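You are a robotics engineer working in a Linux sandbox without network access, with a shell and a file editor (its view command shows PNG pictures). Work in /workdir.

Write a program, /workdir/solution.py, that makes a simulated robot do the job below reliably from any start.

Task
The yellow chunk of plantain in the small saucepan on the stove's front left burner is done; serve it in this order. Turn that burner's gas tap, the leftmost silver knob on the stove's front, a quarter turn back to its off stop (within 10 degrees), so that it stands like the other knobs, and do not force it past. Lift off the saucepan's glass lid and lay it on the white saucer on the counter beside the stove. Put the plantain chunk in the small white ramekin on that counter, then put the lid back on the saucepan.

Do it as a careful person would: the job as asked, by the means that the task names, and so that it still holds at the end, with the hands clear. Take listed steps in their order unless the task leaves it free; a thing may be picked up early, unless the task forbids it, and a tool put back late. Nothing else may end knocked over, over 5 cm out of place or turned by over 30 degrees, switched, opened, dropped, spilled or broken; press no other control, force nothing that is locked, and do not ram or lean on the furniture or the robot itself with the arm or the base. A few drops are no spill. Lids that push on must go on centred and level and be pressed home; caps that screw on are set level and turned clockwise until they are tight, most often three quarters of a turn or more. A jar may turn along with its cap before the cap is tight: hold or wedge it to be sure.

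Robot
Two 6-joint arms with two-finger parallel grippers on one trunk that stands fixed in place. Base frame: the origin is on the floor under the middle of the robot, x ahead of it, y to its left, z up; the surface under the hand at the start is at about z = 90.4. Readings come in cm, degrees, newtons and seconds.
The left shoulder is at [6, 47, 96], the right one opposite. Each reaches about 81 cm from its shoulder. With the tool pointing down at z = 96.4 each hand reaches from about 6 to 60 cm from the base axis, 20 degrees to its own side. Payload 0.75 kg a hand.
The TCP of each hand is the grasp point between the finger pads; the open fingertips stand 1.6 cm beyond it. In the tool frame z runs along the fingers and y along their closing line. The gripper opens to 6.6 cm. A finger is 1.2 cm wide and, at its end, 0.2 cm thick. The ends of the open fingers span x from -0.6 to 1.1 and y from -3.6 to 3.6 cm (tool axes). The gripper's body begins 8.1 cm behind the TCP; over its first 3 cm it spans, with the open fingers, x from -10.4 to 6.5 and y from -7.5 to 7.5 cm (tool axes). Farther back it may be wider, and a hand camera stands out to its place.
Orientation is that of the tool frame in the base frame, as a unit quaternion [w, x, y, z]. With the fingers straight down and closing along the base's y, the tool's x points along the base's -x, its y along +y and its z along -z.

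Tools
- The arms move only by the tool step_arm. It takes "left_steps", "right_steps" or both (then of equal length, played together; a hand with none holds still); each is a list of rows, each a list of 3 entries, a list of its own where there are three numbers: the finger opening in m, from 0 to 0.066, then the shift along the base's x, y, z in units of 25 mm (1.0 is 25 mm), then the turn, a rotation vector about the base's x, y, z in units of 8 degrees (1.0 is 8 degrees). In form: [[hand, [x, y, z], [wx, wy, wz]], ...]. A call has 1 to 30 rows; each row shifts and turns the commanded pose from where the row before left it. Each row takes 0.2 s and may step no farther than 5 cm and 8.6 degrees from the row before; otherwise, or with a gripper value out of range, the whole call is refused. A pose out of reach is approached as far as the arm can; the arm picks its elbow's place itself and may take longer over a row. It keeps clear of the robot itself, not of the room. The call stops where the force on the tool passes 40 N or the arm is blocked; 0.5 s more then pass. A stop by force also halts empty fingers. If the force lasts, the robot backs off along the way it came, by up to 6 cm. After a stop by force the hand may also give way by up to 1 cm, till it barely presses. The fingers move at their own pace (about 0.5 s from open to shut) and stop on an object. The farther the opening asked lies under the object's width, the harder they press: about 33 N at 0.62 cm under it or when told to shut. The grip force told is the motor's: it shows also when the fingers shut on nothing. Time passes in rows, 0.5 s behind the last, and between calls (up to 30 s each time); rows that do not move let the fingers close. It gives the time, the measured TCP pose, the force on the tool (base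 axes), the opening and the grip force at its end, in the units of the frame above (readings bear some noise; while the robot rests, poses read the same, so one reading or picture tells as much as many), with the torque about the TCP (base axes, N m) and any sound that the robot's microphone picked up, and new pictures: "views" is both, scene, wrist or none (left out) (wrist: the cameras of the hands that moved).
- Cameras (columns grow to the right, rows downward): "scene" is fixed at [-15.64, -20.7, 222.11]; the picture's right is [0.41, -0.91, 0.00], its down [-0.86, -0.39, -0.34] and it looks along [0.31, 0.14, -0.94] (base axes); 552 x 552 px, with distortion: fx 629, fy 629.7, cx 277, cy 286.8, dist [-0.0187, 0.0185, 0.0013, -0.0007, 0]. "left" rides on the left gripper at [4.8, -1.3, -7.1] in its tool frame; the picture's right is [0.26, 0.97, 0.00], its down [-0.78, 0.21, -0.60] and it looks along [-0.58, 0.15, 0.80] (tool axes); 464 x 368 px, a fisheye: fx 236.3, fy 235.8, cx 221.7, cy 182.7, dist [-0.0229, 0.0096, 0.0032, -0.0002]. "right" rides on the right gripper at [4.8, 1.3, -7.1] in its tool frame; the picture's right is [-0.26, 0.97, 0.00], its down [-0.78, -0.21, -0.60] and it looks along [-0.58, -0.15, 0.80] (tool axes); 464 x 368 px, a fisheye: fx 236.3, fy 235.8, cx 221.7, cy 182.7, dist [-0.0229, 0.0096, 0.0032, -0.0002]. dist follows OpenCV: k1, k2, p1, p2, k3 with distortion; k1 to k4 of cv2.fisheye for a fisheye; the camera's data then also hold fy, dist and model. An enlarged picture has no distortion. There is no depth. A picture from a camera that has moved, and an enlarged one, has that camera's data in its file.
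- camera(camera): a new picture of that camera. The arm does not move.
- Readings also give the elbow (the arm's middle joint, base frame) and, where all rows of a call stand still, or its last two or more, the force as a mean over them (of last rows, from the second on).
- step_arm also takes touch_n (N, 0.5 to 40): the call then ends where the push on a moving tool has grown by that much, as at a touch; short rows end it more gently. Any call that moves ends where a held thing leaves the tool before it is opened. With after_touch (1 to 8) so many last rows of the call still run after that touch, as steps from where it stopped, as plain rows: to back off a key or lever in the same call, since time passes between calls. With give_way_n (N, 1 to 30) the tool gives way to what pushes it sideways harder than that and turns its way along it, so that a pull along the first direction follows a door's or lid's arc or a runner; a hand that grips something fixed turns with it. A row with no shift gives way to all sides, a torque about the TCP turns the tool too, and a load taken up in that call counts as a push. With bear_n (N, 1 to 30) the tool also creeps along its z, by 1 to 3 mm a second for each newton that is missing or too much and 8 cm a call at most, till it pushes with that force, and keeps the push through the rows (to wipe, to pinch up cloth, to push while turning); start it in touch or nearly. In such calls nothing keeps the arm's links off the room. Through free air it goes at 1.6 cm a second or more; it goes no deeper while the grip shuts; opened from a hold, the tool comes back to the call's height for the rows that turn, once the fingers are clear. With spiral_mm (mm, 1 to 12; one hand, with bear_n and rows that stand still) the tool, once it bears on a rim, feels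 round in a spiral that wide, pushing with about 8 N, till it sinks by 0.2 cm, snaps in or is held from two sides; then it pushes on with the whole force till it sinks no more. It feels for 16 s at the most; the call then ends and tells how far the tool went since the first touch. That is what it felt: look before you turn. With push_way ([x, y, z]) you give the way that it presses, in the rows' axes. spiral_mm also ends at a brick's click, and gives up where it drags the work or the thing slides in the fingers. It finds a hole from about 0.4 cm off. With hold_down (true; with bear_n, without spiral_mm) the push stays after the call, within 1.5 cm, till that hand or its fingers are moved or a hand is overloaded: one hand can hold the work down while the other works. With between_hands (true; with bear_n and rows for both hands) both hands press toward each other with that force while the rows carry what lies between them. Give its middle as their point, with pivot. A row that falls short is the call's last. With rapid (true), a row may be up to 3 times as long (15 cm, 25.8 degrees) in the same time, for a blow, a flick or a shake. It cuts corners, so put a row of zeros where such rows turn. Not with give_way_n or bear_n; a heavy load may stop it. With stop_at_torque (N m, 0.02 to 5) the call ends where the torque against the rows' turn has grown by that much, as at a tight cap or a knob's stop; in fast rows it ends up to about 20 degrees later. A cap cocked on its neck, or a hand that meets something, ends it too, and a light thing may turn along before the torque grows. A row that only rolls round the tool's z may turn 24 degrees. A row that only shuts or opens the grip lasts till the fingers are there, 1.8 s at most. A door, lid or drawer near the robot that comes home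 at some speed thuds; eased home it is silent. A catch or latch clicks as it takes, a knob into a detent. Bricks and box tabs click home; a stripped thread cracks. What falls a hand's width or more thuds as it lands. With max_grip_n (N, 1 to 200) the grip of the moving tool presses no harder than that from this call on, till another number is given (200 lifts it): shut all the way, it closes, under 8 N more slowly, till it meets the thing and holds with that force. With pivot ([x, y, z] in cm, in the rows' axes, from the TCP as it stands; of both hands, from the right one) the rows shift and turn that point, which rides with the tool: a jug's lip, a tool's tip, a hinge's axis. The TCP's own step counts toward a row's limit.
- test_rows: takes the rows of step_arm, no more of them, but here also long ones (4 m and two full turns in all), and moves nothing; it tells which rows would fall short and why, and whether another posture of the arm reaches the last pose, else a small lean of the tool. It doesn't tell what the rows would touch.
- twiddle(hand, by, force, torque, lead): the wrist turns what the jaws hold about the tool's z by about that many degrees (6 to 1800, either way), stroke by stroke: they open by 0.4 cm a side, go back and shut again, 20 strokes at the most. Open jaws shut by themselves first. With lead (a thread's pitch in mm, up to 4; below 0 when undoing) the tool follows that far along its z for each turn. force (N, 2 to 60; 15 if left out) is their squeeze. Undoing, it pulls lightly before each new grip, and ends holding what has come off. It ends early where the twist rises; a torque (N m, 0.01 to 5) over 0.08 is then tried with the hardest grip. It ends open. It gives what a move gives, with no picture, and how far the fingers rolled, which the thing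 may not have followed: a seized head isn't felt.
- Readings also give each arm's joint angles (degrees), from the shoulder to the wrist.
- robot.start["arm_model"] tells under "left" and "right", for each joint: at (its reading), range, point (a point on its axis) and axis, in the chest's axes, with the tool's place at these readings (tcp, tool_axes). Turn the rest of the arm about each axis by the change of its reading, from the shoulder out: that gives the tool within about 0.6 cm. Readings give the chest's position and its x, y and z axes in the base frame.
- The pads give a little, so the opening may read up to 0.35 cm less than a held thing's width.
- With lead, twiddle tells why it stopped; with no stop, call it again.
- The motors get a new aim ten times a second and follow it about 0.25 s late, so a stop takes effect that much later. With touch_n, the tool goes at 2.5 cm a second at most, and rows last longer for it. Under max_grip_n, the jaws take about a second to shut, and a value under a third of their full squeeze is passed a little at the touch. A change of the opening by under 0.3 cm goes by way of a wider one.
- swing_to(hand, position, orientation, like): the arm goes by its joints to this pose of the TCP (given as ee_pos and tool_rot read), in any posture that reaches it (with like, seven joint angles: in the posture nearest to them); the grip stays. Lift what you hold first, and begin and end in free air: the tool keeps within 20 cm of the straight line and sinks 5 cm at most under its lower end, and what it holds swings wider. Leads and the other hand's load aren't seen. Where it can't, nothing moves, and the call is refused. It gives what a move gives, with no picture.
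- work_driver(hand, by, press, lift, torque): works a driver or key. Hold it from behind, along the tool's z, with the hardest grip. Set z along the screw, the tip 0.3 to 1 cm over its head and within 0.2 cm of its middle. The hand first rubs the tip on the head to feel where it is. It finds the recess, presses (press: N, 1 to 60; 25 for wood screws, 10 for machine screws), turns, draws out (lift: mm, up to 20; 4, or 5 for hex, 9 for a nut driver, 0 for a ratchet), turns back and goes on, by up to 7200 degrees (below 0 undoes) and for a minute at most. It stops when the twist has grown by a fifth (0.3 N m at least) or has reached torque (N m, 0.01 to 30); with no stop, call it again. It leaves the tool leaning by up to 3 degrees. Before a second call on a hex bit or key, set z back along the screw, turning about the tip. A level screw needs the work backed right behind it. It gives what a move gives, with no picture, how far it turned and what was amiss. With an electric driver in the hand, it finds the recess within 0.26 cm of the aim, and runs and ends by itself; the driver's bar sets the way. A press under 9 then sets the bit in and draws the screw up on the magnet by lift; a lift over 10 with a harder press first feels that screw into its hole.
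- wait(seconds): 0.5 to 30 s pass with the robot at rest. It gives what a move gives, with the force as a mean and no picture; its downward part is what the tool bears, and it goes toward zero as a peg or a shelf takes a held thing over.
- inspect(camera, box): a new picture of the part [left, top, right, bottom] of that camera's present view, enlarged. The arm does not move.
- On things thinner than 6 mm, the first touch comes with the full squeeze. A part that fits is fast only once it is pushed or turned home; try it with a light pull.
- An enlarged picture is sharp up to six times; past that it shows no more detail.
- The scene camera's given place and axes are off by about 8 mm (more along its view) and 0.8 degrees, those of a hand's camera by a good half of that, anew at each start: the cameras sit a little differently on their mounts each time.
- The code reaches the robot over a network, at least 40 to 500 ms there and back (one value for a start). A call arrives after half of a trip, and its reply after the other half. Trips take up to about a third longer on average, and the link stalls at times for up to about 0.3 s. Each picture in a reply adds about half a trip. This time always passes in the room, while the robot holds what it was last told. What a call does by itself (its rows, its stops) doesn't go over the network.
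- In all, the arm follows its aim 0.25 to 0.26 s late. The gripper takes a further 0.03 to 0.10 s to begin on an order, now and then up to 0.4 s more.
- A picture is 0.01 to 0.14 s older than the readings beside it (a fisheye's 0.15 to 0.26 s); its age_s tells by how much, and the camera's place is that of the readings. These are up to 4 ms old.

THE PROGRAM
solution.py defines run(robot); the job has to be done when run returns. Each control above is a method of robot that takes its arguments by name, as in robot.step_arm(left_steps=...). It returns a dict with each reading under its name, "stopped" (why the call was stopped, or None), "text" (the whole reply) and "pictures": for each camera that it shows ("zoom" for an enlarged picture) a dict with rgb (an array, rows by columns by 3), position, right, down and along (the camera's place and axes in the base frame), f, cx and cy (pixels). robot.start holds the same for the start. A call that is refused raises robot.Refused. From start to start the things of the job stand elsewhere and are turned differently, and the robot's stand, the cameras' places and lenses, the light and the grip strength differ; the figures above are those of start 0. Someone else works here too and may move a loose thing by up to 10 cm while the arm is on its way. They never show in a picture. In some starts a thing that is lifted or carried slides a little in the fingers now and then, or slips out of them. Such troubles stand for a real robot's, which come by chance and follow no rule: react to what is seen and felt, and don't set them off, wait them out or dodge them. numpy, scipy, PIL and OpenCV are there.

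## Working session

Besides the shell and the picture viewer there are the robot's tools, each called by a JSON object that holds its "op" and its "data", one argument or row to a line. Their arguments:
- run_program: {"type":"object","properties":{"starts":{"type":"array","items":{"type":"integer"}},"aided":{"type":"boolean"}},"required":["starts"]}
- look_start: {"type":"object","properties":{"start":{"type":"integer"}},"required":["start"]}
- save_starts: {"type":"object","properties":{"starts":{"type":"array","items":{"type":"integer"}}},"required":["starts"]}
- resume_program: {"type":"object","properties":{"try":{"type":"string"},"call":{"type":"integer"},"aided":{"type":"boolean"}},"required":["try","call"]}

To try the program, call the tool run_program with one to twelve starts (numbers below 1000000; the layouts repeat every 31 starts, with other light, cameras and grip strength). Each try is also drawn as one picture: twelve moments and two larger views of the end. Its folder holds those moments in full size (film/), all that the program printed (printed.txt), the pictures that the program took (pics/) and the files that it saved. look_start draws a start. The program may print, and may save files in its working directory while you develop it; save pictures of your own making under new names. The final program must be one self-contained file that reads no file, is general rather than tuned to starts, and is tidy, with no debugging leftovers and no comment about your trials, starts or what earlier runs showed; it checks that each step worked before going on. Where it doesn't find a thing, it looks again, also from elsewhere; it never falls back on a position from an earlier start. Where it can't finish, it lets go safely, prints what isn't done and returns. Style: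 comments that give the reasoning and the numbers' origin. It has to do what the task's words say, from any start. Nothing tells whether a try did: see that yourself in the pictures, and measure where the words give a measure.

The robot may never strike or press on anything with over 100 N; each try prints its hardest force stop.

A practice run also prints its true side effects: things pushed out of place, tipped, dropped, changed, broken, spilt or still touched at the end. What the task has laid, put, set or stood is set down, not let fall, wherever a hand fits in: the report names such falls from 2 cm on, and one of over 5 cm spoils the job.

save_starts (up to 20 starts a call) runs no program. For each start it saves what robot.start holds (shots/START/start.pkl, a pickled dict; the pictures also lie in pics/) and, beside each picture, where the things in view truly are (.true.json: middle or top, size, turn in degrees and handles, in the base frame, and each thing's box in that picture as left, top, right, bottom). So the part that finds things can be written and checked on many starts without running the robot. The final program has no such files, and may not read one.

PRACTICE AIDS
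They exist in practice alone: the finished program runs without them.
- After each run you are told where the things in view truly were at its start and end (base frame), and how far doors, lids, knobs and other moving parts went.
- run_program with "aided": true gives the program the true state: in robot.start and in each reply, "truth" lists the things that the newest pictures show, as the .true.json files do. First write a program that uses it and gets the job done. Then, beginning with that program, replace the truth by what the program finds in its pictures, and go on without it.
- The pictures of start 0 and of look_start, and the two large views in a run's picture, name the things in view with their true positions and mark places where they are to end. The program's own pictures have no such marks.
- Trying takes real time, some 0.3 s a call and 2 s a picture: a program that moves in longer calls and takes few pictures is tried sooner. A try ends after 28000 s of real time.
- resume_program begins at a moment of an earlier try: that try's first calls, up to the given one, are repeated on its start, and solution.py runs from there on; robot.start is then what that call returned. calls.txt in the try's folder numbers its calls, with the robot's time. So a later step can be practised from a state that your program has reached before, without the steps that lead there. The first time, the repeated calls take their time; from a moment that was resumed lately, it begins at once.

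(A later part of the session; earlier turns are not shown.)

View /workdir/dev/saucer_step_033b.png

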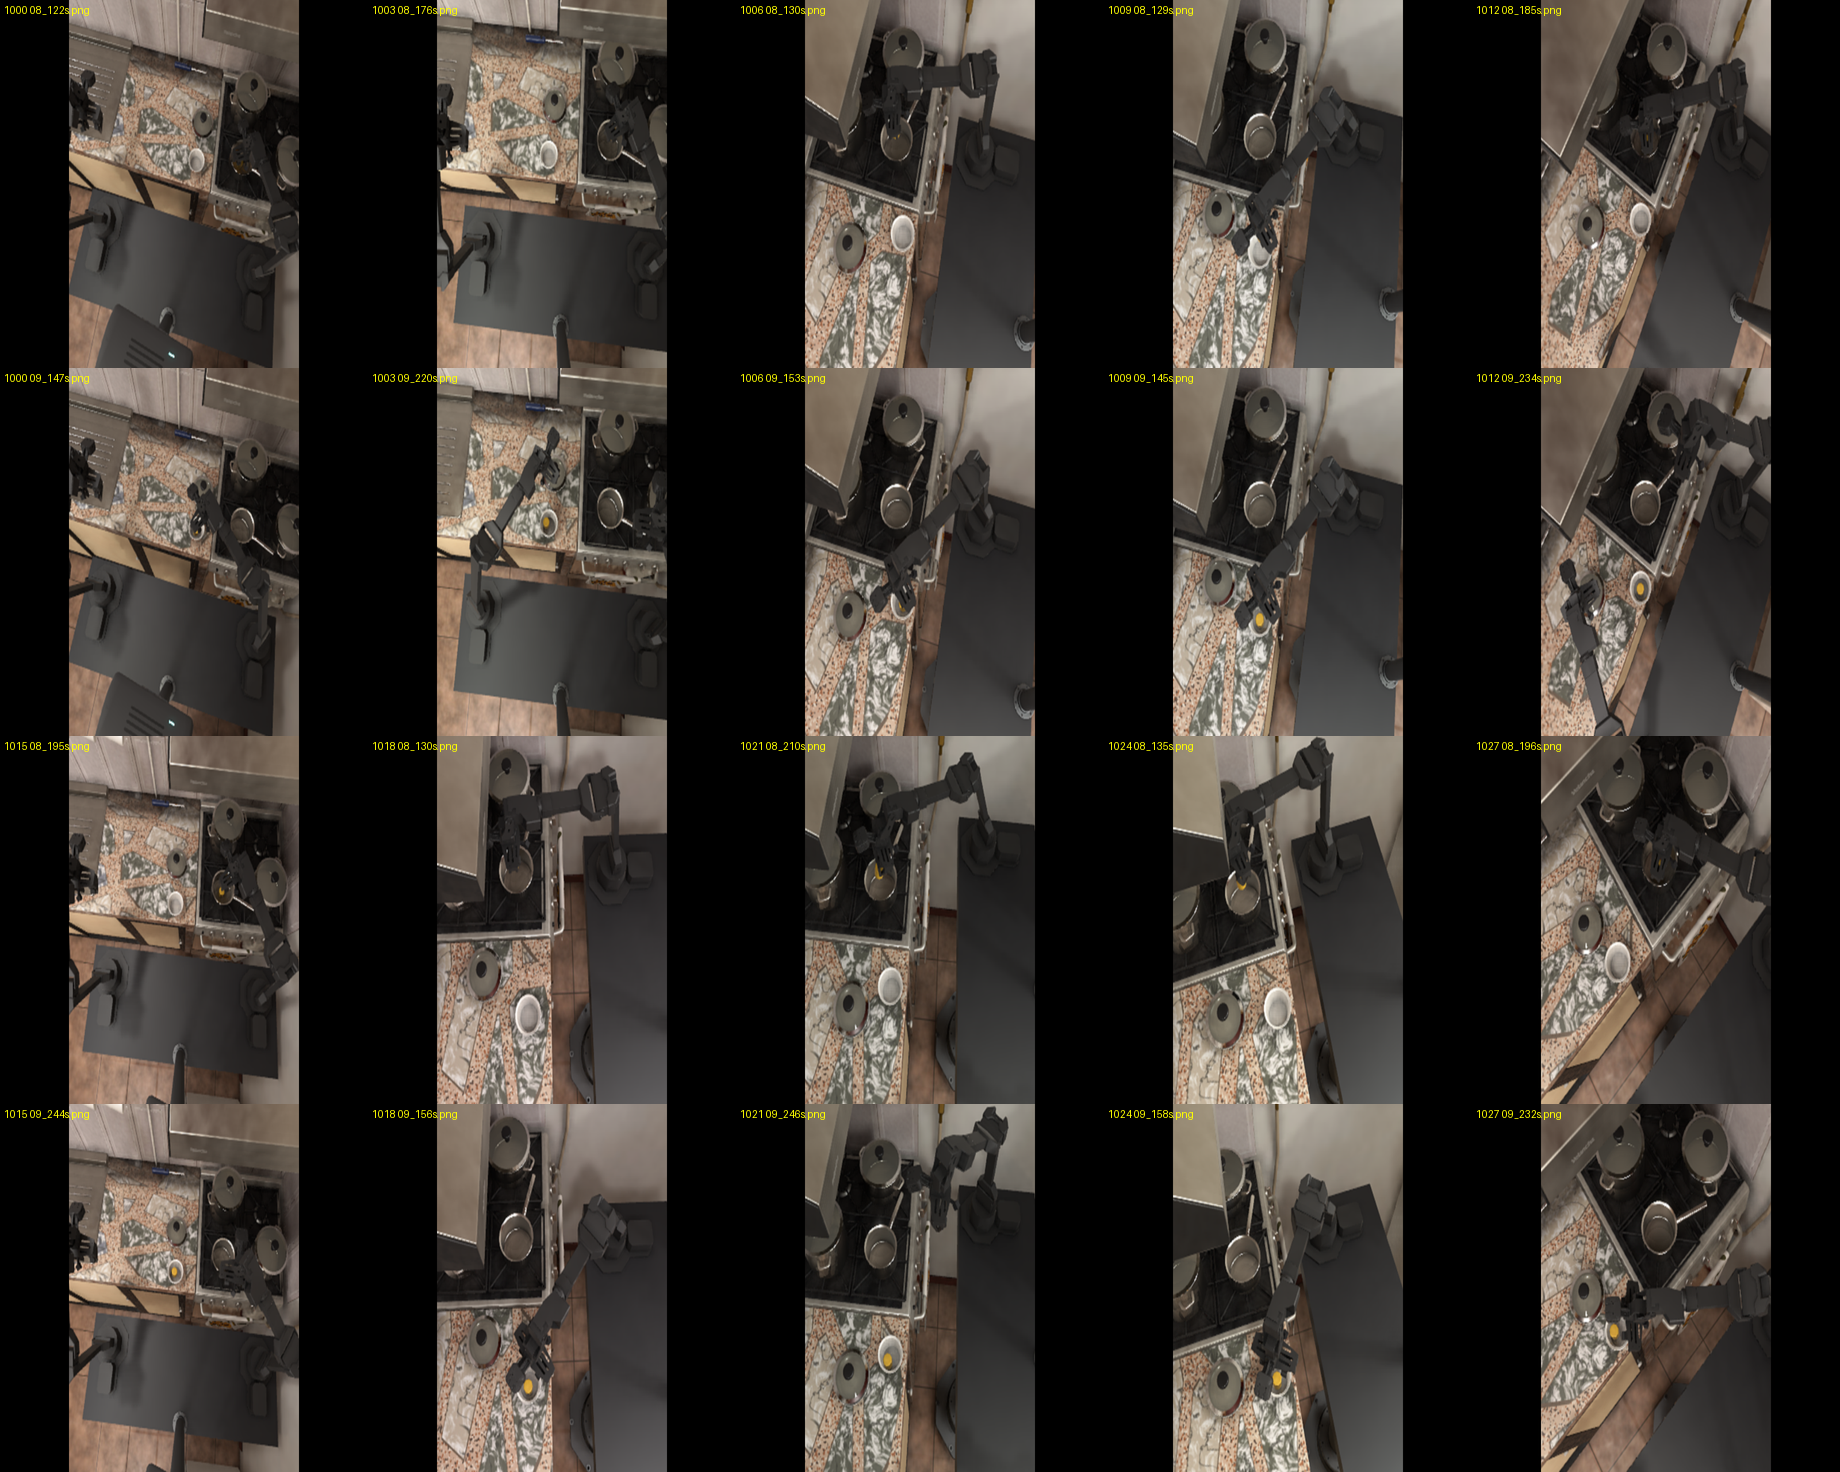

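{"op": "run_program", "data": {
  "starts": [1001,1002,1004,1005,1007,1008,1010,1011,1013,1014,1016]
}}

```text
start 1001: the program ran to its end; ended at 205 s after 143 calls; force stops 0; side effects: none; picture: runs/034_start1001/film.png
truly, at the start (base frame, cm): front left burner knob middle [28.1, -17.4, 85.4], turned to 90.0 degrees (shut 0.0, open 160.0); saucepan lid middle [43.5, -20.8, 103.0], turned -90.0 degrees; saucer middle [51.4, 6.4, 90.9], turned -5.0 degrees; fried plantain chunk middle [43.5, -20.8, 95.3], turned -90.0 degrees; ramekin middle [35.4, 6.2, 92.5], turned 14.0 degrees; saucepan middle [41.1, -26.7, 97.5], turned -112.0 degrees; back left burner knob middle [28.1, -24.9, 85.4], turned to 0.0 degrees (shut 0.0, open 160.0); spark button middle [28.5, -11.0, 85.1], slid to -0.0 (shut 0.0, open 0.4); oven knob middle [28.1, -35.0, 85.4], turned to 0.0 degrees (shut 0.0, open 210.0); stew pot lid middle [47.5, -49.0, 104.3], turned -90.0 degrees; stew pot middle [47.5, -49.0, 97.7], turned -30.0 degrees; back right burner knob middle [28.1, -44.8, 85.4], turned to 0.0 degrees (shut 0.0, open 160.0); tall pot lid middle [68.5, -21.8, 108.0], turned -90.0 degrees; tall pot middle [68.5, -21.8, 99.6], turned -70.0 degrees; front right burner knob middle [28.1, -52.6, 85.4], turned to 0.0 degrees (shut 0.0, open 160.0)
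truly, at the end (base frame, cm): front left burner knob middle [28.1, -17.4, 85.4], turned to -0.0 degrees (shut 0.0, open 160.0); saucepan lid middle [43.4, -20.6, 103.0], turned -89.0 degrees; saucer middle [51.5, 6.6, 90.9], turned -5.0 degrees; fried plantain chunk middle [35.5, 7.3, 92.1], turned -64.0 degrees; ramekin middle [35.4, 6.2, 92.5], turned 13.0 degrees; saucepan middle [41.1, -26.7, 97.5], turned -112.0 degrees; back left burner knob middle [28.1, -24.9, 85.4], turned to 0.0 degrees (shut 0.0, open 160.0); spark button middle [28.5, -11.0, 85.1], slid to -0.0 (shut 0.0, open 0.4); oven knob middle [28.1, -35.0, 85.4], turned to 0.0 degrees (shut 0.0, open 210.0); stew pot lid middle [47.5, -49.0, 104.3], turned -90.0 degrees; stew pot middle [47.5, -49.0, 97.7], turned -30.0 degrees; back right burner knob middle [28.1, -44.8, 85.4], turned to 0.0 degrees (shut 0.0, open 160.0); tall pot lid middle [68.5, -21.8, 108.0], turned -90.0 degrees; tall pot middle [68.5, -21.8, 99.6], turned -70.0 degrees
truly, parts that move: front left burner knob turns from 0 (shut) to 160 (open) degrees: 90 at the start, -0 to 90 on the way, -0 at the end; back left burner knob turns from 0 (shut) to 160 (open) degrees: 0 at the start, 0 to 0 on the way, 0 at the end; spark button slides from 0 (shut) to 4 (open) mm: -0 at the start, -0 to -0 on the way, -0 at the end; oven knob turns from 0 (shut) to 210 (open) degrees: 0 at the start, 0 to 0 on the way, 0 at the end; back right burner knob turns from 0 (shut) to 160 (open) degrees: 0 at the start, 0 to 0 on the way, 0 at the end; front right burner knob turns from 0 (shut) to 160 (open) degrees: 0 at the start, 0 to 0 on the way, 0 at the end; oven door turns from 0 (shut) to 88 (open) degrees: -0 at the start, -0 to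 -0 on the way, -0 at the end; hood fan turns from 0 (shut) to 360 (open) degrees: 0 at the start, 0 to 0 on the way, 0 at the end

start 1002: the program ran to its end; ended at 203 s after 144 calls; force stops 0; side effects: none; picture: runs/034_start1002/film.png
truly, at the start (base frame, cm): front left burner knob middle [28.1, -32.4, 85.4], turned to 90.0 degrees (shut 0.0, open 160.0); saucepan lid middle [43.5, -35.8, 103.0], turned -90.0 degrees; saucer middle [54.7, -13.2, 90.9], turned 95.0 degrees; fried plantain chunk middle [43.5, -35.8, 95.3], turned -90.0 degrees; ramekin middle [34.2, -13.5, 92.5], turned -172.0 degrees; saucepan middle [41.1, -41.7, 97.5], turned -112.0 degrees; spark button middle [28.5, -26.0, 85.1], slid to -0.0 (shut 0.0, open 0.4); back left burner knob middle [28.1, -39.9, 85.4], turned to 0.0 degrees (shut 0.0, open 160.0); oven knob middle [28.1, -50.0, 85.4], turned to 0.0 degrees (shut 0.0, open 210.0); stew pot lid middle [47.5, -64.0, 104.3], turned -90.0 degrees; tall pot lid middle [68.5, -36.8, 108.0], turned -90.0 degrees; back right burner knob middle [28.1, -59.8, 85.4], turned to 0.0 degrees (shut 0.0, open 160.0); stew pot middle [47.5, -64.0, 97.7], turned -30.0 degrees; tall pot middle [68.5, -36.8, 99.6], turned -70.0 degrees
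truly, at the end (base frame, cm): front left burner knob middle [28.1, -32.4, 85.4], turned to -0.0 degrees (shut 0.0, open 160.0); saucepan lid middle [43.7, -35.8, 103.0], turned -91.0 degrees; saucer middle [54.7, -13.2, 90.9], turned 95.0 degrees; fried plantain chunk middle [34.3, -13.3, 92.1], turned -54.0 degrees; ramekin middle [34.2, -13.5, 92.5], turned -172.0 degrees; saucepan middle [41.1, -41.7, 97.5], turned -112.0 degrees; spark button middle [28.5, -26.0, 85.1], slid to -0.0 (shut 0.0, open 0.4); back left burner knob middle [28.1, -39.9, 85.4], turned to 0.0 degrees (shut 0.0, open 160.0); oven knob middle [28.1, -50.0, 85.4], turned to 0.0 degrees (shut 0.0, open 210.0); stew pot lid middle [47.5, -64.0, 104.3], turned -90.0 degrees; tall pot lid middle [68.5, -36.8, 108.0], turned -90.0 degrees; back right burner knob middle [28.1, -59.8, 85.4], turned to 0.0 degrees (shut 0.0, open 160.0); stew pot middle [47.5, -64.0, 97.7], turned -30.0 degrees; tall pot middle [68.5, -36.8, 99.6], turned -70.0 degrees
truly, parts that move: front left burner knob turns from 0 (shut) to 160 (open) degrees: 90 at the start, -0 to 90 on the way, -0 at the end; spark button slides from 0 (shut) to 4 (open) mm: -0 at the start, -0 to -0 on the way, -0 at the end; back left burner knob turns from 0 (shut) to 160 (open) degrees: 0 at the start, 0 to 0 on the way, 0 at the end; oven knob turns from 0 (shut) to 210 (open) degrees: 0 at the start, 0 to 0 on the way, 0 at the end; back right burner knob turns from 0 (shut) to 160 (open) degrees: 0 at the start, 0 to 0 on the way, 0 at the end; front right burner knob turns from 0 (shut) to 160 (open) degrees: 0 at the start, 0 to 0 on the way, 0 at the end; oven door turns from 0 (shut) to 88 (open) degrees: -0 at the start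, -0 to -0 on the way, -0 at the end

start 1004: the program ran to its end; ended at 198 s after 148 calls; force stops 0; side effects: none; picture: runs/034_start1004/film.png
truly, at the start (base frame, cm): front left burner knob middle [28.1, -37.4, 85.4], turned to 90.0 degrees (shut 0.0, open 160.0); saucepan lid middle [43.5, -40.8, 103.0], turned -90.0 degrees; saucer middle [56.3, -7.4, 90.9], turned 100.0 degrees; fried plantain chunk middle [43.5, -40.8, 95.3], turned -90.0 degrees; ramekin middle [39.2, -8.5, 92.5], turned -120.0 degrees; saucepan middle [41.1, -46.7, 97.5], turned -112.0 degrees; stew pot lid middle [47.5, -69.0, 104.3], turned -90.0 degrees; stew pot middle [47.5, -69.0, 97.7], turned -30.0 degrees; back left burner knob middle [28.1, -44.9, 85.4], turned to 0.0 degrees (shut 0.0, open 160.0); oven knob middle [28.1, -55.0, 85.4], turned to 0.0 degrees (shut 0.0, open 210.0); gas valve middle [20.0, -80.8, 116.8], turned to -0.0 degrees (shut 0.0, open 90.0); back right burner knob middle [28.1, -64.8, 85.4], turned to 0.0 degrees (shut 0.0, open 160.0); spark button middle [28.5, -31.0, 85.1], slid to -0.0 (shut 0.0, open 0.4); tall pot lid middle [68.5, -41.8, 108.0], turned -90.0 degrees; front right burner knob middle [28.1, -72.6, 85.4], turned to 0.0 degrees (shut 0.0, open 160.0); tall pot middle [68.5, -41.8, 99.6], turned -70.0 degrees
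truly, at the end (base frame, cm): front left burner knob middle [28.1, -37.4, 85.4], turned to -0.0 degrees (shut 0.0, open 160.0); saucepan lid middle [43.5, -40.9, 103.0], turned -91.0 degrees; saucer middle [56.4, -7.4, 90.9], turned 100.0 degrees; fried plantain chunk middle [39.5, -8.1, 92.1], turned -47.0 degrees; ramekin middle [39.2, -8.5, 92.5], turned -119.0 degrees; saucepan middle [41.1, -46.7, 97.5], turned -112.0 degrees; stew pot lid middle [47.5, -69.0, 104.3], turned -90.0 degrees; stew pot middle [47.5, -69.0, 97.7], turned -30.0 degrees; gas valve middle [20.0, -80.8, 116.8], turned to -0.0 degrees (shut 0.0, open 90.0); back left burner knob middle [28.1, -44.9, 85.4], turned to 0.0 degrees (shut 0.0, open 160.0); oven knob middle [28.1, -55.0, 85.4], turned to 0.0 degrees (shut 0.0, open 210.0); back right burner knob middle [28.1, -64.8, 85.4], turned to 0.0 degrees (shut 0.0, open 160.0); spark button middle [28.5, -31.0, 85.1], slid to -0.0 (shut 0.0, open 0.4); tall pot lid middle [68.5, -41.8, 108.0], turned -90.0 degrees; front right burner knob middle [28.1, -72.6, 85.4], turned to 0.0 degrees (shut 0.0, open 160.0); tall pot middle [68.5, -41.8, 99.6], turned -70.0 degrees
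truly, parts that move: front left burner knob turns from 0 (shut) to 160 (open) degrees: 90 at the start, -0 to 90 on the way, -0 at the end; back left burner knob turns from 0 (shut) to 160 (open) degrees: 0 at the start, 0 to 0 on the way, 0 at the end; oven knob turns from 0 (shut) to 210 (open) degrees: 0 at the start, 0 to 0 on the way, 0 at the end; gas valve turns from 0 (shut) to 90 (open) degrees: -0 at the start, -0 to -0 on the way, -0 at the end; back right burner knob turns from 0 (shut) to 160 (open) degrees: 0 at the start, 0 to 0 on the way, 0 at the end; spark button slides from 0 (shut) to 4 (open) mm: -0 at the start, -0 to -0 on the way, -0 at the end; front right burner knob turns from 0 (shut) to 160 (open) degrees: 0 at the start, 0 to 0 on the way, 0 at the end; oven door turns from 0 (shut) to 88 (open) degrees: -0 at the start, -0 to -0 on the way, -0 at the end

start 1005: the program ran to its end; ended at 351 s after 223 calls; force stops 0; side effects: none; picture: runs/034_start1005/film.png
truly, at the start (base frame, cm): front left burner knob middle [28.1, -17.4, 85.4], turned to 90.0 degrees (shut 0.0, open 160.0); saucepan lid middle [43.5, -20.8, 103.0], turned -90.0 degrees; saucer middle [55.2, 8.6, 90.9], turned 98.0 degrees; fried plantain chunk middle [43.5, -20.8, 95.3], turned -90.0 degrees; ramekin middle [37.5, 3.7, 92.5], turned 105.0 degrees; saucepan middle [41.1, -26.7, 97.5], turned -112.0 degrees; stew pot lid middle [47.5, -49.0, 104.3], turned -90.0 degrees; back left burner knob middle [28.1, -24.9, 85.4], turned to 0.0 degrees (shut 0.0, open 160.0); oven knob middle [28.1, -35.0, 85.4], turned to 0.0 degrees (shut 0.0, open 210.0); stew pot middle [47.5, -49.0, 97.7], turned -30.0 degrees; back right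 burner knob middle [28.1, -44.8, 85.4], turned to 0.0 degrees (shut 0.0, open 160.0); spark button middle [28.5, -11.0, 85.1], slid to -0.0 (shut 0.0, open 0.4); front right burner knob middle [28.1, -52.6, 85.4], turned to 0.0 degrees (shut 0.0, open 160.0); tall pot lid middle [68.5, -21.8, 108.0], turned -90.0 degrees; tall pot middle [68.5, -21.8, 99.6], turned -70.0 degrees
truly, at the end (base frame, cm): front left burner knob middle [28.1, -17.4, 85.4], turned to -0.0 degrees (shut 0.0, open 160.0); saucepan lid middle [43.5, -20.8, 103.0], turned -89.0 degrees; saucer middle [55.2, 8.6, 90.9], turned 98.0 degrees; fried plantain chunk middle [37.8, 4.0, 92.1], turned -63.0 degrees; ramekin middle [37.5, 3.7, 92.5], turned 105.0 degrees; saucepan middle [41.1, -26.7, 97.5], turned -112.0 degrees; stew pot lid middle [47.5, -49.0, 104.3], turned -90.0 degrees; back left burner knob middle [28.1, -24.9, 85.4], turned to 0.0 degrees (shut 0.0, open 160.0); oven knob middle [28.1, -35.0, 85.4], turned to 0.0 degrees (shut 0.0, open 210.0); gas valve middle [20.0, -60.8, 116.8], turned to -0.0 degrees (shut 0.0, open 90.0); stew pot middle [47.5, -49.0, 97.7], turned -30.0 degrees; back right burner knob middle [28.1, -44.8, 85.4], turned to 0.0 degrees (shut 0.0, open 160.0); spark button middle [28.5, -11.0, 85.1], slid to -0.0 (shut 0.0, open 0.4); tall pot lid middle [68.5, -21.8, 108.0], turned -90.0 degrees; front right burner knob middle [28.1, -52.6, 85.4], turned to 0.0 degrees (shut 0.0, open 160.0); tall pot middle [68.5, -21.8, 99.6], turned -70.0 degrees
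truly, parts that move: front left burner knob turns from 0 (shut) to 160 (open) degrees: 90 at the start, -0 to 90 on the way, -0 at the end; back left burner knob turns from 0 (shut) to 160 (open) degrees: 0 at the start, 0 to 0 on the way, 0 at the end; oven knob turns from 0 (shut) to 210 (open) degrees: 0 at the start, 0 to 0 on the way, 0 at the end; back right burner knob turns from 0 (shut) to 160 (open) degrees: 0 at the start, 0 to 0 on the way, 0 at the end; spark button slides from 0 (shut) to 4 (open) mm: -0 at the start, -0 to -0 on the way, -0 at the end; front right burner knob turns from 0 (shut) to 160 (open) degrees: 0 at the start, 0 to 0 on the way, 0 at the end; oven door turns from 0 (shut) to 88 (open) degrees: -0 at the start, -0 to -0 on the way, -0 at the end; hood fan switch turns from -11 (shut) to 11 (open) degrees: -11 at the start, -11 to -11 on the way, -11 at the end

start 1007: the program ran to its end; ended at 203 s after 149 calls; force stops 0; side effects: none; picture: runs/034_start1007/film.png
truly, at the start (base frame, cm): front left burner knob middle [33.1, -32.4, 85.4], turned to 90.0 degrees (shut 0.0, open 160.0); saucepan lid middle [48.5, -35.8, 103.0], turned -90.0 degrees; saucer middle [57.1, -6.1, 90.9], turned 65.0 degrees; fried plantain chunk middle [48.5, -35.8, 95.3], turned -90.0 degrees; ramekin middle [40.2, -7.5, 92.5], turned -67.0 degrees; saucepan middle [46.1, -41.7, 97.5], turned -112.0 degrees; gas valve middle [25.0, -75.8, 116.8], turned to -0.0 degrees (shut 0.0, open 90.0); back left burner knob middle [33.1, -39.9, 85.4], turned to 0.0 degrees (shut 0.0, open 160.0); oven knob middle [33.1, -50.0, 85.4], turned to 0.0 degrees (shut 0.0, open 210.0); stew pot lid middle [52.5, -64.0,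 104.3], turned -90.0 degrees; back right burner knob middle [33.1, -59.8, 85.4], turned to 0.0 degrees (shut 0.0, open 160.0); stew pot middle [52.5, -64.0, 97.7], turned -30.0 degrees; spark button middle [33.5, -26.0, 85.1], slid to -0.0 (shut 0.0, open 0.4); front right burner knob middle [33.1, -67.6, 85.4], turned to 0.0 degrees (shut 0.0, open 160.0)
truly, at the end (base frame, cm): front left burner knob middle [33.1, -32.4, 85.4], turned to -0.0 degrees (shut 0.0, open 160.0); saucepan lid middle [48.4, -35.9, 103.0], turned -90.0 degrees; saucer middle [57.2, -6.1, 90.9], turned 66.0 degrees; fried plantain chunk middle [40.5, -7.5, 92.1], turned -56.0 degrees; ramekin middle [40.2, -7.5, 92.5], turned -67.0 degrees; saucepan middle [46.1, -41.7, 97.5], turned -112.0 degrees; gas valve middle [25.0, -75.8, 116.8], turned to -0.0 degrees (shut 0.0, open 90.0); back left burner knob middle [33.1, -39.9, 85.4], turned to 0.0 degrees (shut 0.0, open 160.0); stew pot lid middle [52.5, -64.0, 104.3], turned -90.0 degrees; oven knob middle [33.1, -50.0, 85.4], turned to 0.0 degrees (shut 0.0, open 210.0); back right burner knob middle [33.1, -59.8, 85.4], turned to 0.0 degrees (shut 0.0, open 160.0); stew pot middle [52.5, -64.0, 97.7], turned -30.0 degrees; spark button middle [33.5, -26.0, 85.1], slid to -0.0 (shut 0.0, open 0.4); front right burner knob middle [33.1, -67.6, 85.4], turned to 0.0 degrees (shut 0.0, open 160.0)
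truly, parts that move: front left burner knob turns from 0 (shut) to 160 (open) degrees: 90 at the start, -0 to 90 on the way, -0 at the end; gas valve turns from 0 (shut) to 90 (open) degrees: -0 at the start, -0 to -0 on the way, -0 at the end; back left burner knob turns from 0 (shut) to 160 (open) degrees: 0 at the start, 0 to 0 on the way, 0 at the end; oven knob turns from 0 (shut) to 210 (open) degrees: 0 at the start, 0 to 0 on the way, 0 at the end; back right burner knob turns from 0 (shut) to 160 (open) degrees: 0 at the start, 0 to 0 on the way, 0 at the end; spark button slides from 0 (shut) to 4 (open) mm: -0 at the start, -0 to -0 on the way, -0 at the end; front right burner knob turns from 0 (shut) to 160 (open) degrees: 0 at the start, 0 to 0 on the way, 0 at the end; oven door turns from 0 (shut) to 88 (open) degrees: -0 at the start, -0 to -0 on the way, -0 at the end

start 1008: the program ran to its end; ended at 320 s after 225 calls; force stops 0; side effects: none; picture: runs/034_start1008/film.png
truly, at the start (base frame, cm): front left burner knob middle [28.1, -17.4, 85.4], turned to 90.0 degrees (shut 0.0, open 160.0); saucepan lid middle [43.5, -20.8, 103.0], turned -90.0 degrees; saucer middle [55.6, 7.7, 90.9], turned -11.0 degrees; fried plantain chunk middle [43.5, -20.8, 95.3], turned -90.0 degrees; ramekin middle [35.0, 4.8, 92.5], turned -72.0 degrees; saucepan middle [41.1, -26.7, 97.5], turned -112.0 degrees; back left burner knob middle [28.1, -24.9, 85.4], turned to 0.0 degrees (shut 0.0, open 160.0); spark button middle [28.5, -11.0, 85.1], slid to -0.0 (shut 0.0, open 0.4); oven knob middle [28.1, -35.0, 85.4], turned to 0.0 degrees (shut 0.0, open 210.0); stew pot lid middle [47.5, -49.0, 104.3], turned -90.0 degrees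; back right burner knob middle [28.1, -44.8, 85.4], turned to 0.0 degrees (shut 0.0, open 160.0); stew pot middle [47.5, -49.0, 97.7], turned -30.0 degrees; tall pot lid middle [68.5, -21.8, 108.0], turned -90.0 degrees; front right burner knob middle [28.1, -52.6, 85.4], turned to 0.0 degrees (shut 0.0, open 160.0); tall pot middle [68.5, -21.8, 99.6], turned -70.0 degrees
truly, at the end (base frame, cm): front left burner knob middle [28.1, -17.4, 85.4], turned to -0.0 degrees (shut 0.0, open 160.0); saucepan lid middle [43.5, -20.9, 103.0], turned -90.0 degrees; saucer middle [55.6, 7.7, 90.9], turned -11.0 degrees; fried plantain chunk middle [35.3, 4.7, 92.1], turned -62.0 degrees; ramekin middle [35.1, 4.5, 92.5], turned -71.0 degrees; saucepan middle [41.1, -26.7, 97.5], turned -112.0 degrees; back left burner knob middle [28.1, -24.9, 85.4], turned to 0.0 degrees (shut 0.0, open 160.0); spark button middle [28.5, -11.0, 85.1], slid to -0.0 (shut 0.0, open 0.4); oven knob middle [28.1, -35.0, 85.4], turned to 0.0 degrees (shut 0.0, open 210.0); stew pot lid middle [47.5, -49.0, 104.3], turned -90.0 degrees; back right burner knob middle [28.1, -44.8, 85.4], turned to 0.0 degrees (shut 0.0, open 160.0); stew pot middle [47.5, -49.0, 97.7], turned -30.0 degrees; tall pot lid middle [68.5, -21.8, 108.0], turned -90.0 degrees; front right burner knob middle [28.1, -52.6, 85.4], turned to 0.0 degrees (shut 0.0, open 160.0); tall pot middle [68.5, -21.8, 99.6], turned -70.0 degrees
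truly, parts that move: front left burner knob turns from 0 (shut) to 160 (open) degrees: 90 at the start, -0 to 90 on the way, -0 at the end; back left burner knob turns from 0 (shut) to 160 (open) degrees: 0 at the start, 0 to 0 on the way, 0 at the end; spark button slides from 0 (shut) to 4 (open) mm: -0 at the start, -0 to -0 on the way, -0 at the end; oven knob turns from 0 (shut) to 210 (open) degrees: 0 at the start, 0 to 0 on the way, 0 at the end; back right burner knob turns from 0 (shut) to 160 (open) degrees: 0 at the start, 0 to 0 on the way, 0 at the end; front right burner knob turns from 0 (shut) to 160 (open) degrees: 0 at the start, 0 to 0 on the way, 0 at the end; oven door turns from 0 (shut) to 88 (open) degrees: -0 at the start, -0 to -0 on the way, -0 at the end; gas lighter trigger slides from 0 (shut) to 4 (open) mm: -0 at the start, -0 to -0 on the way, -0 at the end

start 1010: the program ran to its end; ended at 371 s after 223 calls; force stops 0; side effects: none; picture: runs/034_start1010/film.png
truly, at the start (base frame, cm): front left burner knob middle [38.1, -17.4, 85.4], turned to 90.0 degrees (shut 0.0, open 160.0); saucepan lid middle [53.5, -20.8, 103.0], turned -90.0 degrees; saucer middle [60.6, 14.4, 90.9], turned 88.0 degrees; fried plantain chunk middle [53.5, -20.8, 95.3], turned -90.0 degrees; ramekin middle [45.4, 2.1, 92.5], turned 93.0 degrees; saucepan middle [51.1, -26.7, 97.5], turned -112.0 degrees; back left burner knob middle [38.1, -24.9, 85.4], turned to 0.0 degrees (shut 0.0, open 160.0); spark button middle [38.5, -11.0, 85.1], slid to -0.0 (shut 0.0, open 0.4); oven knob middle [38.1, -35.0, 85.4], turned to 0.0 degrees (shut 0.0, open 210.0); gas valve middle [30.0, -60.8, 116.8], turned to -0.0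 degrees (shut 0.0, open 90.0); back right burner knob middle [38.1, -44.8, 85.4], turned to 0.0 degrees (shut 0.0, open 160.0); stew pot lid middle [57.5, -49.0, 104.3], turned -90.0 degrees
truly, at the end (base frame, cm): front left burner knob middle [38.1, -17.4, 85.4], turned to -0.0 degrees (shut 0.0, open 160.0); saucepan lid middle [53.5, -20.5, 103.1], turned -90.0 degrees; saucer middle [60.8, 14.3, 90.9], turned 88.0 degrees; fried plantain chunk middle [46.0, 2.8, 92.1], turned -67.0 degrees; ramekin middle [45.4, 2.1, 92.5], turned 93.0 degrees; saucepan middle [51.1, -26.7, 97.5], turned -112.0 degrees; back left burner knob middle [38.1, -24.9, 85.4], turned to 0.0 degrees (shut 0.0, open 160.0); spark button middle [38.5, -11.0, 85.1], slid to -0.0 (shut 0.0, open 0.4); oven knob middle [38.1, -35.0, 85.4], turned to 0.0 degrees (shut 0.0, open 210.0); gas valve middle [30.0, -60.8, 116.8], turned to -0.0 degrees (shut 0.0, open 90.0); back right burner knob middle [38.1, -44.8, 85.4], turned to 0.0 degrees (shut 0.0, open 160.0); stew pot lid middle [57.5, -49.0, 104.3], turned -90.0 degrees
truly, parts that move: front left burner knob turns from 0 (shut) to 160 (open) degrees: 90 at the start, -0 to 90 on the way, -0 at the end; back left burner knob turns from 0 (shut) to 160 (open) degrees: 0 at the start, 0 to 0 on the way, 0 at the end; spark button slides from 0 (shut) to 4 (open) mm: -0 at the start, -0 to -0 on the way, -0 at the end; oven knob turns from 0 (shut) to 210 (open) degrees: 0 at the start, 0 to 0 on the way, 0 at the end; gas valve turns from 0 (shut) to 90 (open) degrees: -0 at the start, -0 to -0 on the way, -0 at the end; back right burner knob turns from 0 (shut) to 160 (open) degrees: 0 at the start, 0 to 0 on the way, 0 at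 the end; front right burner knob turns from 0 (shut) to 160 (open) degrees: 0 at the start, 0 to 0 on the way, 0 at the end; oven door turns from 0 (shut) to 88 (open) degrees: -0 at the start, -0 to -0 on the way, -0 at the end

start 1011: the program ran to its end; ended at 372 s after 221 calls; force stops 0; side effects: none; picture: runs/034_start1011/film.png
truly, at the start (base frame, cm): front left burner knob middle [28.1, -17.4, 85.4], turned to 90.0 degrees (shut 0.0, open 160.0); saucepan lid middle [43.5, -20.8, 103.0], turned -90.0 degrees; saucer middle [50.6, 13.7, 90.9], turned -67.0 degrees; fried plantain chunk middle [43.5, -20.8, 95.3], turned -90.0 degrees; ramekin middle [34.4, 9.2, 92.5], turned 85.0 degrees; saucepan middle [41.1, -26.7, 97.5], turned -112.0 degrees; back left burner knob middle [28.1, -24.9, 85.4], turned to 0.0 degrees (shut 0.0, open 160.0); spark button middle [28.5, -11.0, 85.1], slid to -0.0 (shut 0.0, open 0.4); oven knob middle [28.1, -35.0, 85.4], turned to 0.0 degrees (shut 0.0, open 210.0); stew pot lid middle [47.5, -49.0, 104.3], turned -90.0 degrees; tall pot lid middle [68.5, -21.8, 108.0], turned -90.0 degrees; stew pot middle [47.5, -49.0, 97.7], turned -30.0 degrees; back right burner knob middle [28.1, -44.8, 85.4], turned to 0.0 degrees (shut 0.0, open 160.0); tall pot middle [68.5, -21.8, 99.6], turned -70.0 degrees
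truly, at the end (base frame, cm): front left burner knob middle [28.1, -17.4, 85.4], turned to -0.0 degrees (shut 0.0, open 160.0); saucepan lid middle [43.5, -20.8, 103.0], turned -93.0 degrees; saucer middle [50.6, 13.7, 90.9], turned -67.0 degrees; fried plantain chunk middle [34.7, 9.7, 92.1], turned -64.0 degrees; ramekin middle [34.4, 9.2, 92.5], turned 85.0 degrees; saucepan middle [41.1, -26.7, 97.5], turned -112.0 degrees; back left burner knob middle [28.1, -24.9, 85.4], turned to 0.0 degrees (shut 0.0, open 160.0); spark button middle [28.5, -11.0, 85.1], slid to -0.0 (shut 0.0, open 0.4); oven knob middle [28.1, -35.0, 85.4], turned to 0.0 degrees (shut 0.0, open 210.0); stew pot lid middle [47.5, -49.0, 104.3], turned -90.0 degrees; tall pot lid middle [68.5, -21.8, 108.0], turned -90.0 degrees; stew pot middle [47.5, -49.0, 97.7], turned -30.0 degrees; back right burner knob middle [28.1, -44.8, 85.4], turned to 0.0 degrees (shut 0.0, open 160.0); tall pot middle [68.5, -21.8, 99.6], turned -70.0 degrees
truly, parts that move: front left burner knob turns from 0 (shut) to 160 (open) degrees: 90 at the start, -0 to 90 on the way, -0 at the end; back left burner knob turns from 0 (shut) to 160 (open) degrees: 0 at the start, 0 to 0 on the way, 0 at the end; spark button slides from 0 (shut) to 4 (open) mm: -0 at the start, -0 to -0 on the way, -0 at the end; oven knob turns from 0 (shut) to 210 (open) degrees: 0 at the start, 0 to 0 on the way, 0 at the end; back right burner knob turns from 0 (shut) to 160 (open) degrees: 0 at the start, 0 to 0 on the way, 0 at the end; front right burner knob turns from 0 (shut) to 160 (open) degrees: 0 at the start, 0 to 0 on the way, 0 at the end; oven door turns from 0 (shut) to 88 (open) degrees: -0 at the start, -0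 to -0 on the way, -0 at the end

start 1013: the program ran to its end; ended at 192 s after 144 calls; force stops 0; side effects: none; picture: runs/034_start1013/film.png
truly, at the start (base frame, cm): front left burner knob middle [28.1, -32.4, 85.4], turned to 90.0 degrees (shut 0.0, open 160.0); saucepan lid middle [43.5, -35.8, 103.0], turned -90.0 degrees; saucer middle [54.9, -9.1, 90.9], turned 100.0 degrees; fried plantain chunk middle [43.5, -35.8, 95.3], turned -90.0 degrees; ramekin middle [34.7, -12.3, 92.5], turned -97.0 degrees; saucepan middle [41.1, -41.7, 97.5], turned -112.0 degrees; stew pot lid middle [47.5, -64.0, 104.3], turned -90.0 degrees; back left burner knob middle [28.1, -39.9, 85.4], turned to 0.0 degrees (shut 0.0, open 160.0); oven knob middle [28.1, -50.0, 85.4], turned to 0.0 degrees (shut 0.0, open 210.0); stew pot middle [47.5, -64.0, 97.7], turned -30.0 degrees; back right burner knob middle [28.1, -59.8, 85.4], turned to 0.0 degrees (shut 0.0, open 160.0); spark button middle [28.5, -26.0, 85.1], slid to -0.0 (shut 0.0, open 0.4); tall pot lid middle [68.5, -36.8, 108.0], turned -90.0 degrees; front right burner knob middle [28.1, -67.6, 85.4], turned to 0.0 degrees (shut 0.0, open 160.0); tall pot middle [68.5, -36.8, 99.6], turned -70.0 degrees
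truly, at the end (base frame, cm): front left burner knob middle [28.1, -32.4, 85.4], turned to -0.0 degrees (shut 0.0, open 160.0); saucepan lid middle [43.5, -35.8, 103.0], turned -90.0 degrees; saucer middle [55.0, -9.2, 90.9], turned 100.0 degrees; fried plantain chunk middle [34.8, -12.1, 92.1], turned -56.0 degrees; ramekin middle [34.7, -12.3, 92.5], turned -97.0 degrees; saucepan middle [41.1, -41.7, 97.5], turned -112.0 degrees; stew pot lid middle [47.5, -64.0, 104.3], turned -90.0 degrees; back left burner knob middle [28.1, -39.9, 85.4], turned to 0.0 degrees (shut 0.0, open 160.0); stew pot middle [47.5, -64.0, 97.7], turned -30.0 degrees; oven knob middle [28.1, -50.0, 85.4], turned to 0.0 degrees (shut 0.0, open 210.0); back right burner knob middle [28.1, -59.8, 85.4], turned to 0.0 degrees (shut 0.0, open 160.0); spark button middle [28.5, -26.0, 85.1], slid to -0.0 (shut 0.0, open 0.4); tall pot lid middle [68.5, -36.8, 108.0], turned -90.0 degrees; front right burner knob middle [28.1, -67.6, 85.4], turned to 0.0 degrees (shut 0.0, open 160.0); tall pot middle [68.5, -36.8, 99.6], turned -70.0 degrees
truly, parts that move: front left burner knob turns from 0 (shut) to 160 (open) degrees: 90 at the start, -0 to 90 on the way, -0 at the end; back left burner knob turns from 0 (shut) to 160 (open) degrees: 0 at the start, 0 to 0 on the way, 0 at the end; oven knob turns from 0 (shut) to 210 (open) degrees: 0 at the start, 0 to 0 on the way, 0 at the end; back right burner knob turns from 0 (shut) to 160 (open) degrees: 0 at the start, 0 to 0 on the way, 0 at the end; spark button slides from 0 (shut) to 4 (open) mm: -0 at the start, -0 to -0 on the way, -0 at the end; front right burner knob turns from 0 (shut) to 160 (open) degrees: 0 at the start, 0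 to 0 on the way, 0 at the end; oven door turns from 0 (shut) to 88 (open) degrees: -0 at the start, -0 to -0 on the way, -0 at the end; gas lighter trigger slides from 0 (shut) to 4 (open) mm: -0 at the start, -0 to -0 on the way, -0 at the end

start 1014: the program ran to its end; ended at 408 s after 265 calls; force stops 0; side effects: none; picture: runs/034_start1014/film.png
truly, at the start (base frame, cm): front left burner knob middle [38.1, -17.4, 85.4], turned to 90.0 degrees (shut 0.0, open 160.0); saucepan lid middle [53.5, -20.8, 103.0], turned -90.0 degrees; saucer middle [63.8, 14.4, 90.9], turned -105.0 degrees; fried plantain chunk middle [53.5, -20.8, 95.3], turned -90.0 degrees; ramekin middle [47.4, 6.7, 92.5], turned 75.0 degrees; saucepan middle [51.1, -26.7, 97.5], turned -112.0 degrees; back left burner knob middle [38.1, -24.9, 85.4], turned to 0.0 degrees (shut 0.0, open 160.0); spark button middle [38.5, -11.0, 85.1], slid to -0.0 (shut 0.0, open 0.4); oven knob middle [38.1, -35.0, 85.4], turned to 0.0 degrees (shut 0.0, open 210.0); back right burner knob middle [38.1, -44.8, 85.4], turned to 0.0 degrees (shut 0.0, open 160.0); stew pot lid middle [57.5, -49.0, 104.3], turned -90.0 degrees
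truly, at the end (base frame, cm): front left burner knob middle [38.1, -17.4, 85.4], turned to -0.0 degrees (shut 0.0, open 160.0); saucepan lid middle [53.5, -20.7, 103.0], turned -92.0 degrees; saucer middle [63.9, 14.5, 90.9], turned -104.0 degrees; fried plantain chunk middle [48.4, 7.9, 92.1], turned -63.0 degrees; ramekin middle [47.4, 6.7, 92.5], turned 74.0 degrees; saucepan middle [51.1, -26.7, 97.5], turned -112.0 degrees; back left burner knob middle [38.1, -24.9, 85.4], turned to 0.0 degrees (shut 0.0, open 160.0); spark button middle [38.5, -11.0, 85.1], slid to -0.0 (shut 0.0, open 0.4); oven knob middle [38.1, -35.0, 85.4], turned to 0.0 degrees (shut 0.0, open 210.0); gas valve middle [30.0, -60.8, 116.8], turned to -0.0 degrees (shut 0.0, open 90.0); back right burner knob middle [38.1, -44.8, 85.4], turned to 0.0 degrees (shut 0.0, open 160.0); stew pot lid middle [57.5, -49.0, 104.3], turned -90.0 degrees
truly, parts that move: front left burner knob turns from 0 (shut) to 160 (open) degrees: 90 at the start, -0 to 90 on the way, -0 at the end; back left burner knob turns from 0 (shut) to 160 (open) degrees: 0 at the start, 0 to 0 on the way, 0 at the end; spark button slides from 0 (shut) to 4 (open) mm: -0 at the start, -0 to -0 on the way, -0 at the end; oven knob turns from 0 (shut) to 210 (open) degrees: 0 at the start, 0 to 0 on the way, 0 at the end; back right burner knob turns from 0 (shut) to 160 (open) degrees: 0 at the start, 0 to 0 on the way, 0 at the end; front right burner knob turns from 0 (shut) to 160 (open) degrees: 0 at the start, 0 to 0 on the way, 0 at the end; oven door turns from 0 (shut) to 88 (open) degrees: -0 at the start, -0 to -0 on the way, -0 at the end; hood fan turns from 0 (shut) to 360 (open) degrees: 0 at the start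, 0 to 0 on the way, 0 at the end

start 1016: the program ran to its end; ended at 295 s after 164 calls; force stops 2, the hardest at 58 N; side effects: none; picture: runs/034_start1016/film.png
truly, at the start (base frame, cm): front left burner knob middle [33.1, -32.4, 85.4], turned to 90.0 degrees (shut 0.0, open 160.0); saucepan lid middle [48.5, -35.8, 103.0], turned -90.0 degrees; saucer middle [61.9, -11.1, 90.9], turned -128.0 degrees; fried plantain chunk middle [48.5, -35.8, 95.3], turned -90.0 degrees; ramekin middle [42.9, -7.3, 92.5], turned -57.0 degrees; saucepan middle [46.1, -41.7, 97.5], turned -112.0 degrees; back left burner knob middle [33.1, -39.9, 85.4], turned to 0.0 degrees (shut 0.0, open 160.0); oven knob middle [33.1, -50.0, 85.4], turned to 0.0 degrees (shut 0.0, open 210.0); stew pot lid middle [52.5, -64.0, 104.3], turned -90.0 degrees; spark button middle [33.5, -26.0, 85.1], slid to -0.0 (shut 0.0, open 0.4); back right burner knob middle [33.1, -59.8, 85.4], turned to 0.0 degrees (shut 0.0, open 160.0); stew pot middle [52.5, -64.0, 97.7], turned -30.0 degrees; front right burner knob middle [33.1, -67.6, 85.4], turned to 0.0 degrees (shut 0.0, open 160.0); tall pot lid middle [73.5, -36.8, 108.0], turned -90.0 degrees
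truly, at the end (base frame, cm): front left burner knob middle [33.1, -32.4, 85.4], turned to -0.0 degrees (shut 0.0, open 160.0); saucepan lid middle [48.4, -35.8, 103.0], turned -90.0 degrees; saucer middle [61.9, -11.0, 90.9], turned -127.0 degrees; fried plantain chunk middle [42.9, -7.0, 92.1], turned -52.0 degrees; ramekin middle [42.9, -7.3, 92.5], turned -57.0 degrees; saucepan middle [46.1, -41.7, 97.5], turned -112.0 degrees; back left burner knob middle [33.1, -39.9, 85.4], turned to 0.0 degrees (shut 0.0, open 160.0); oven knob middle [33.1, -50.0, 85.4], turned to 0.0 degrees (shut 0.0, open 210.0); stew pot lid middle [52.5, -64.0, 104.3], turned -90.0 degrees; spark button middle [33.5, -26.0, 85.1], slid to -0.0 (shut 0.0, open 0.4); back right burner knob middle [33.1, -59.8, 85.4], turned to 0.0 degrees (shut 0.0, open 160.0); stew pot middle [52.5, -64.0, 97.7], turned -30.0 degrees; front right burner knob middle [33.1, -67.6, 85.4], turned to 0.0 degrees (shut 0.0, open 160.0); tall pot lid middle [73.5, -36.8, 108.0], turned -90.0 degrees
truly, parts that move: front left burner knob turns from 0 (shut) to 160 (open) degrees: 90 at the start, -0 to 90 on the way, -0 at the end; back left burner knob turns from 0 (shut) to 160 (open) degrees: 0 at the start, 0 to 0 on the way, 0 at the end; oven knob turns from 0 (shut) to 210 (open) degrees: 0 at the start, 0 to 0 on the way, 0 at the end; spark button slides from 0 (shut) to 4 (open) mm: -0 at the start, -0 to -0 on the way, -0 at the end; back right burner knob turns from 0 (shut) to 160 (open) degrees: 0 at the start, 0 to 0 on the way, 0 at the end; front right burner knob turns from 0 (shut) to 160 (open) degrees: 0 at the start, 0 to 0 on the way, 0 at the end; oven door turns from 0 (shut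) to 88 (open) degrees: -0 at the start, -0 to -0 on the way, -0 at the end; hood fan turns from 0 (shut) to 360 (open) degrees: 0 at the start, 0 to 0 on the way, 0 at the end
```

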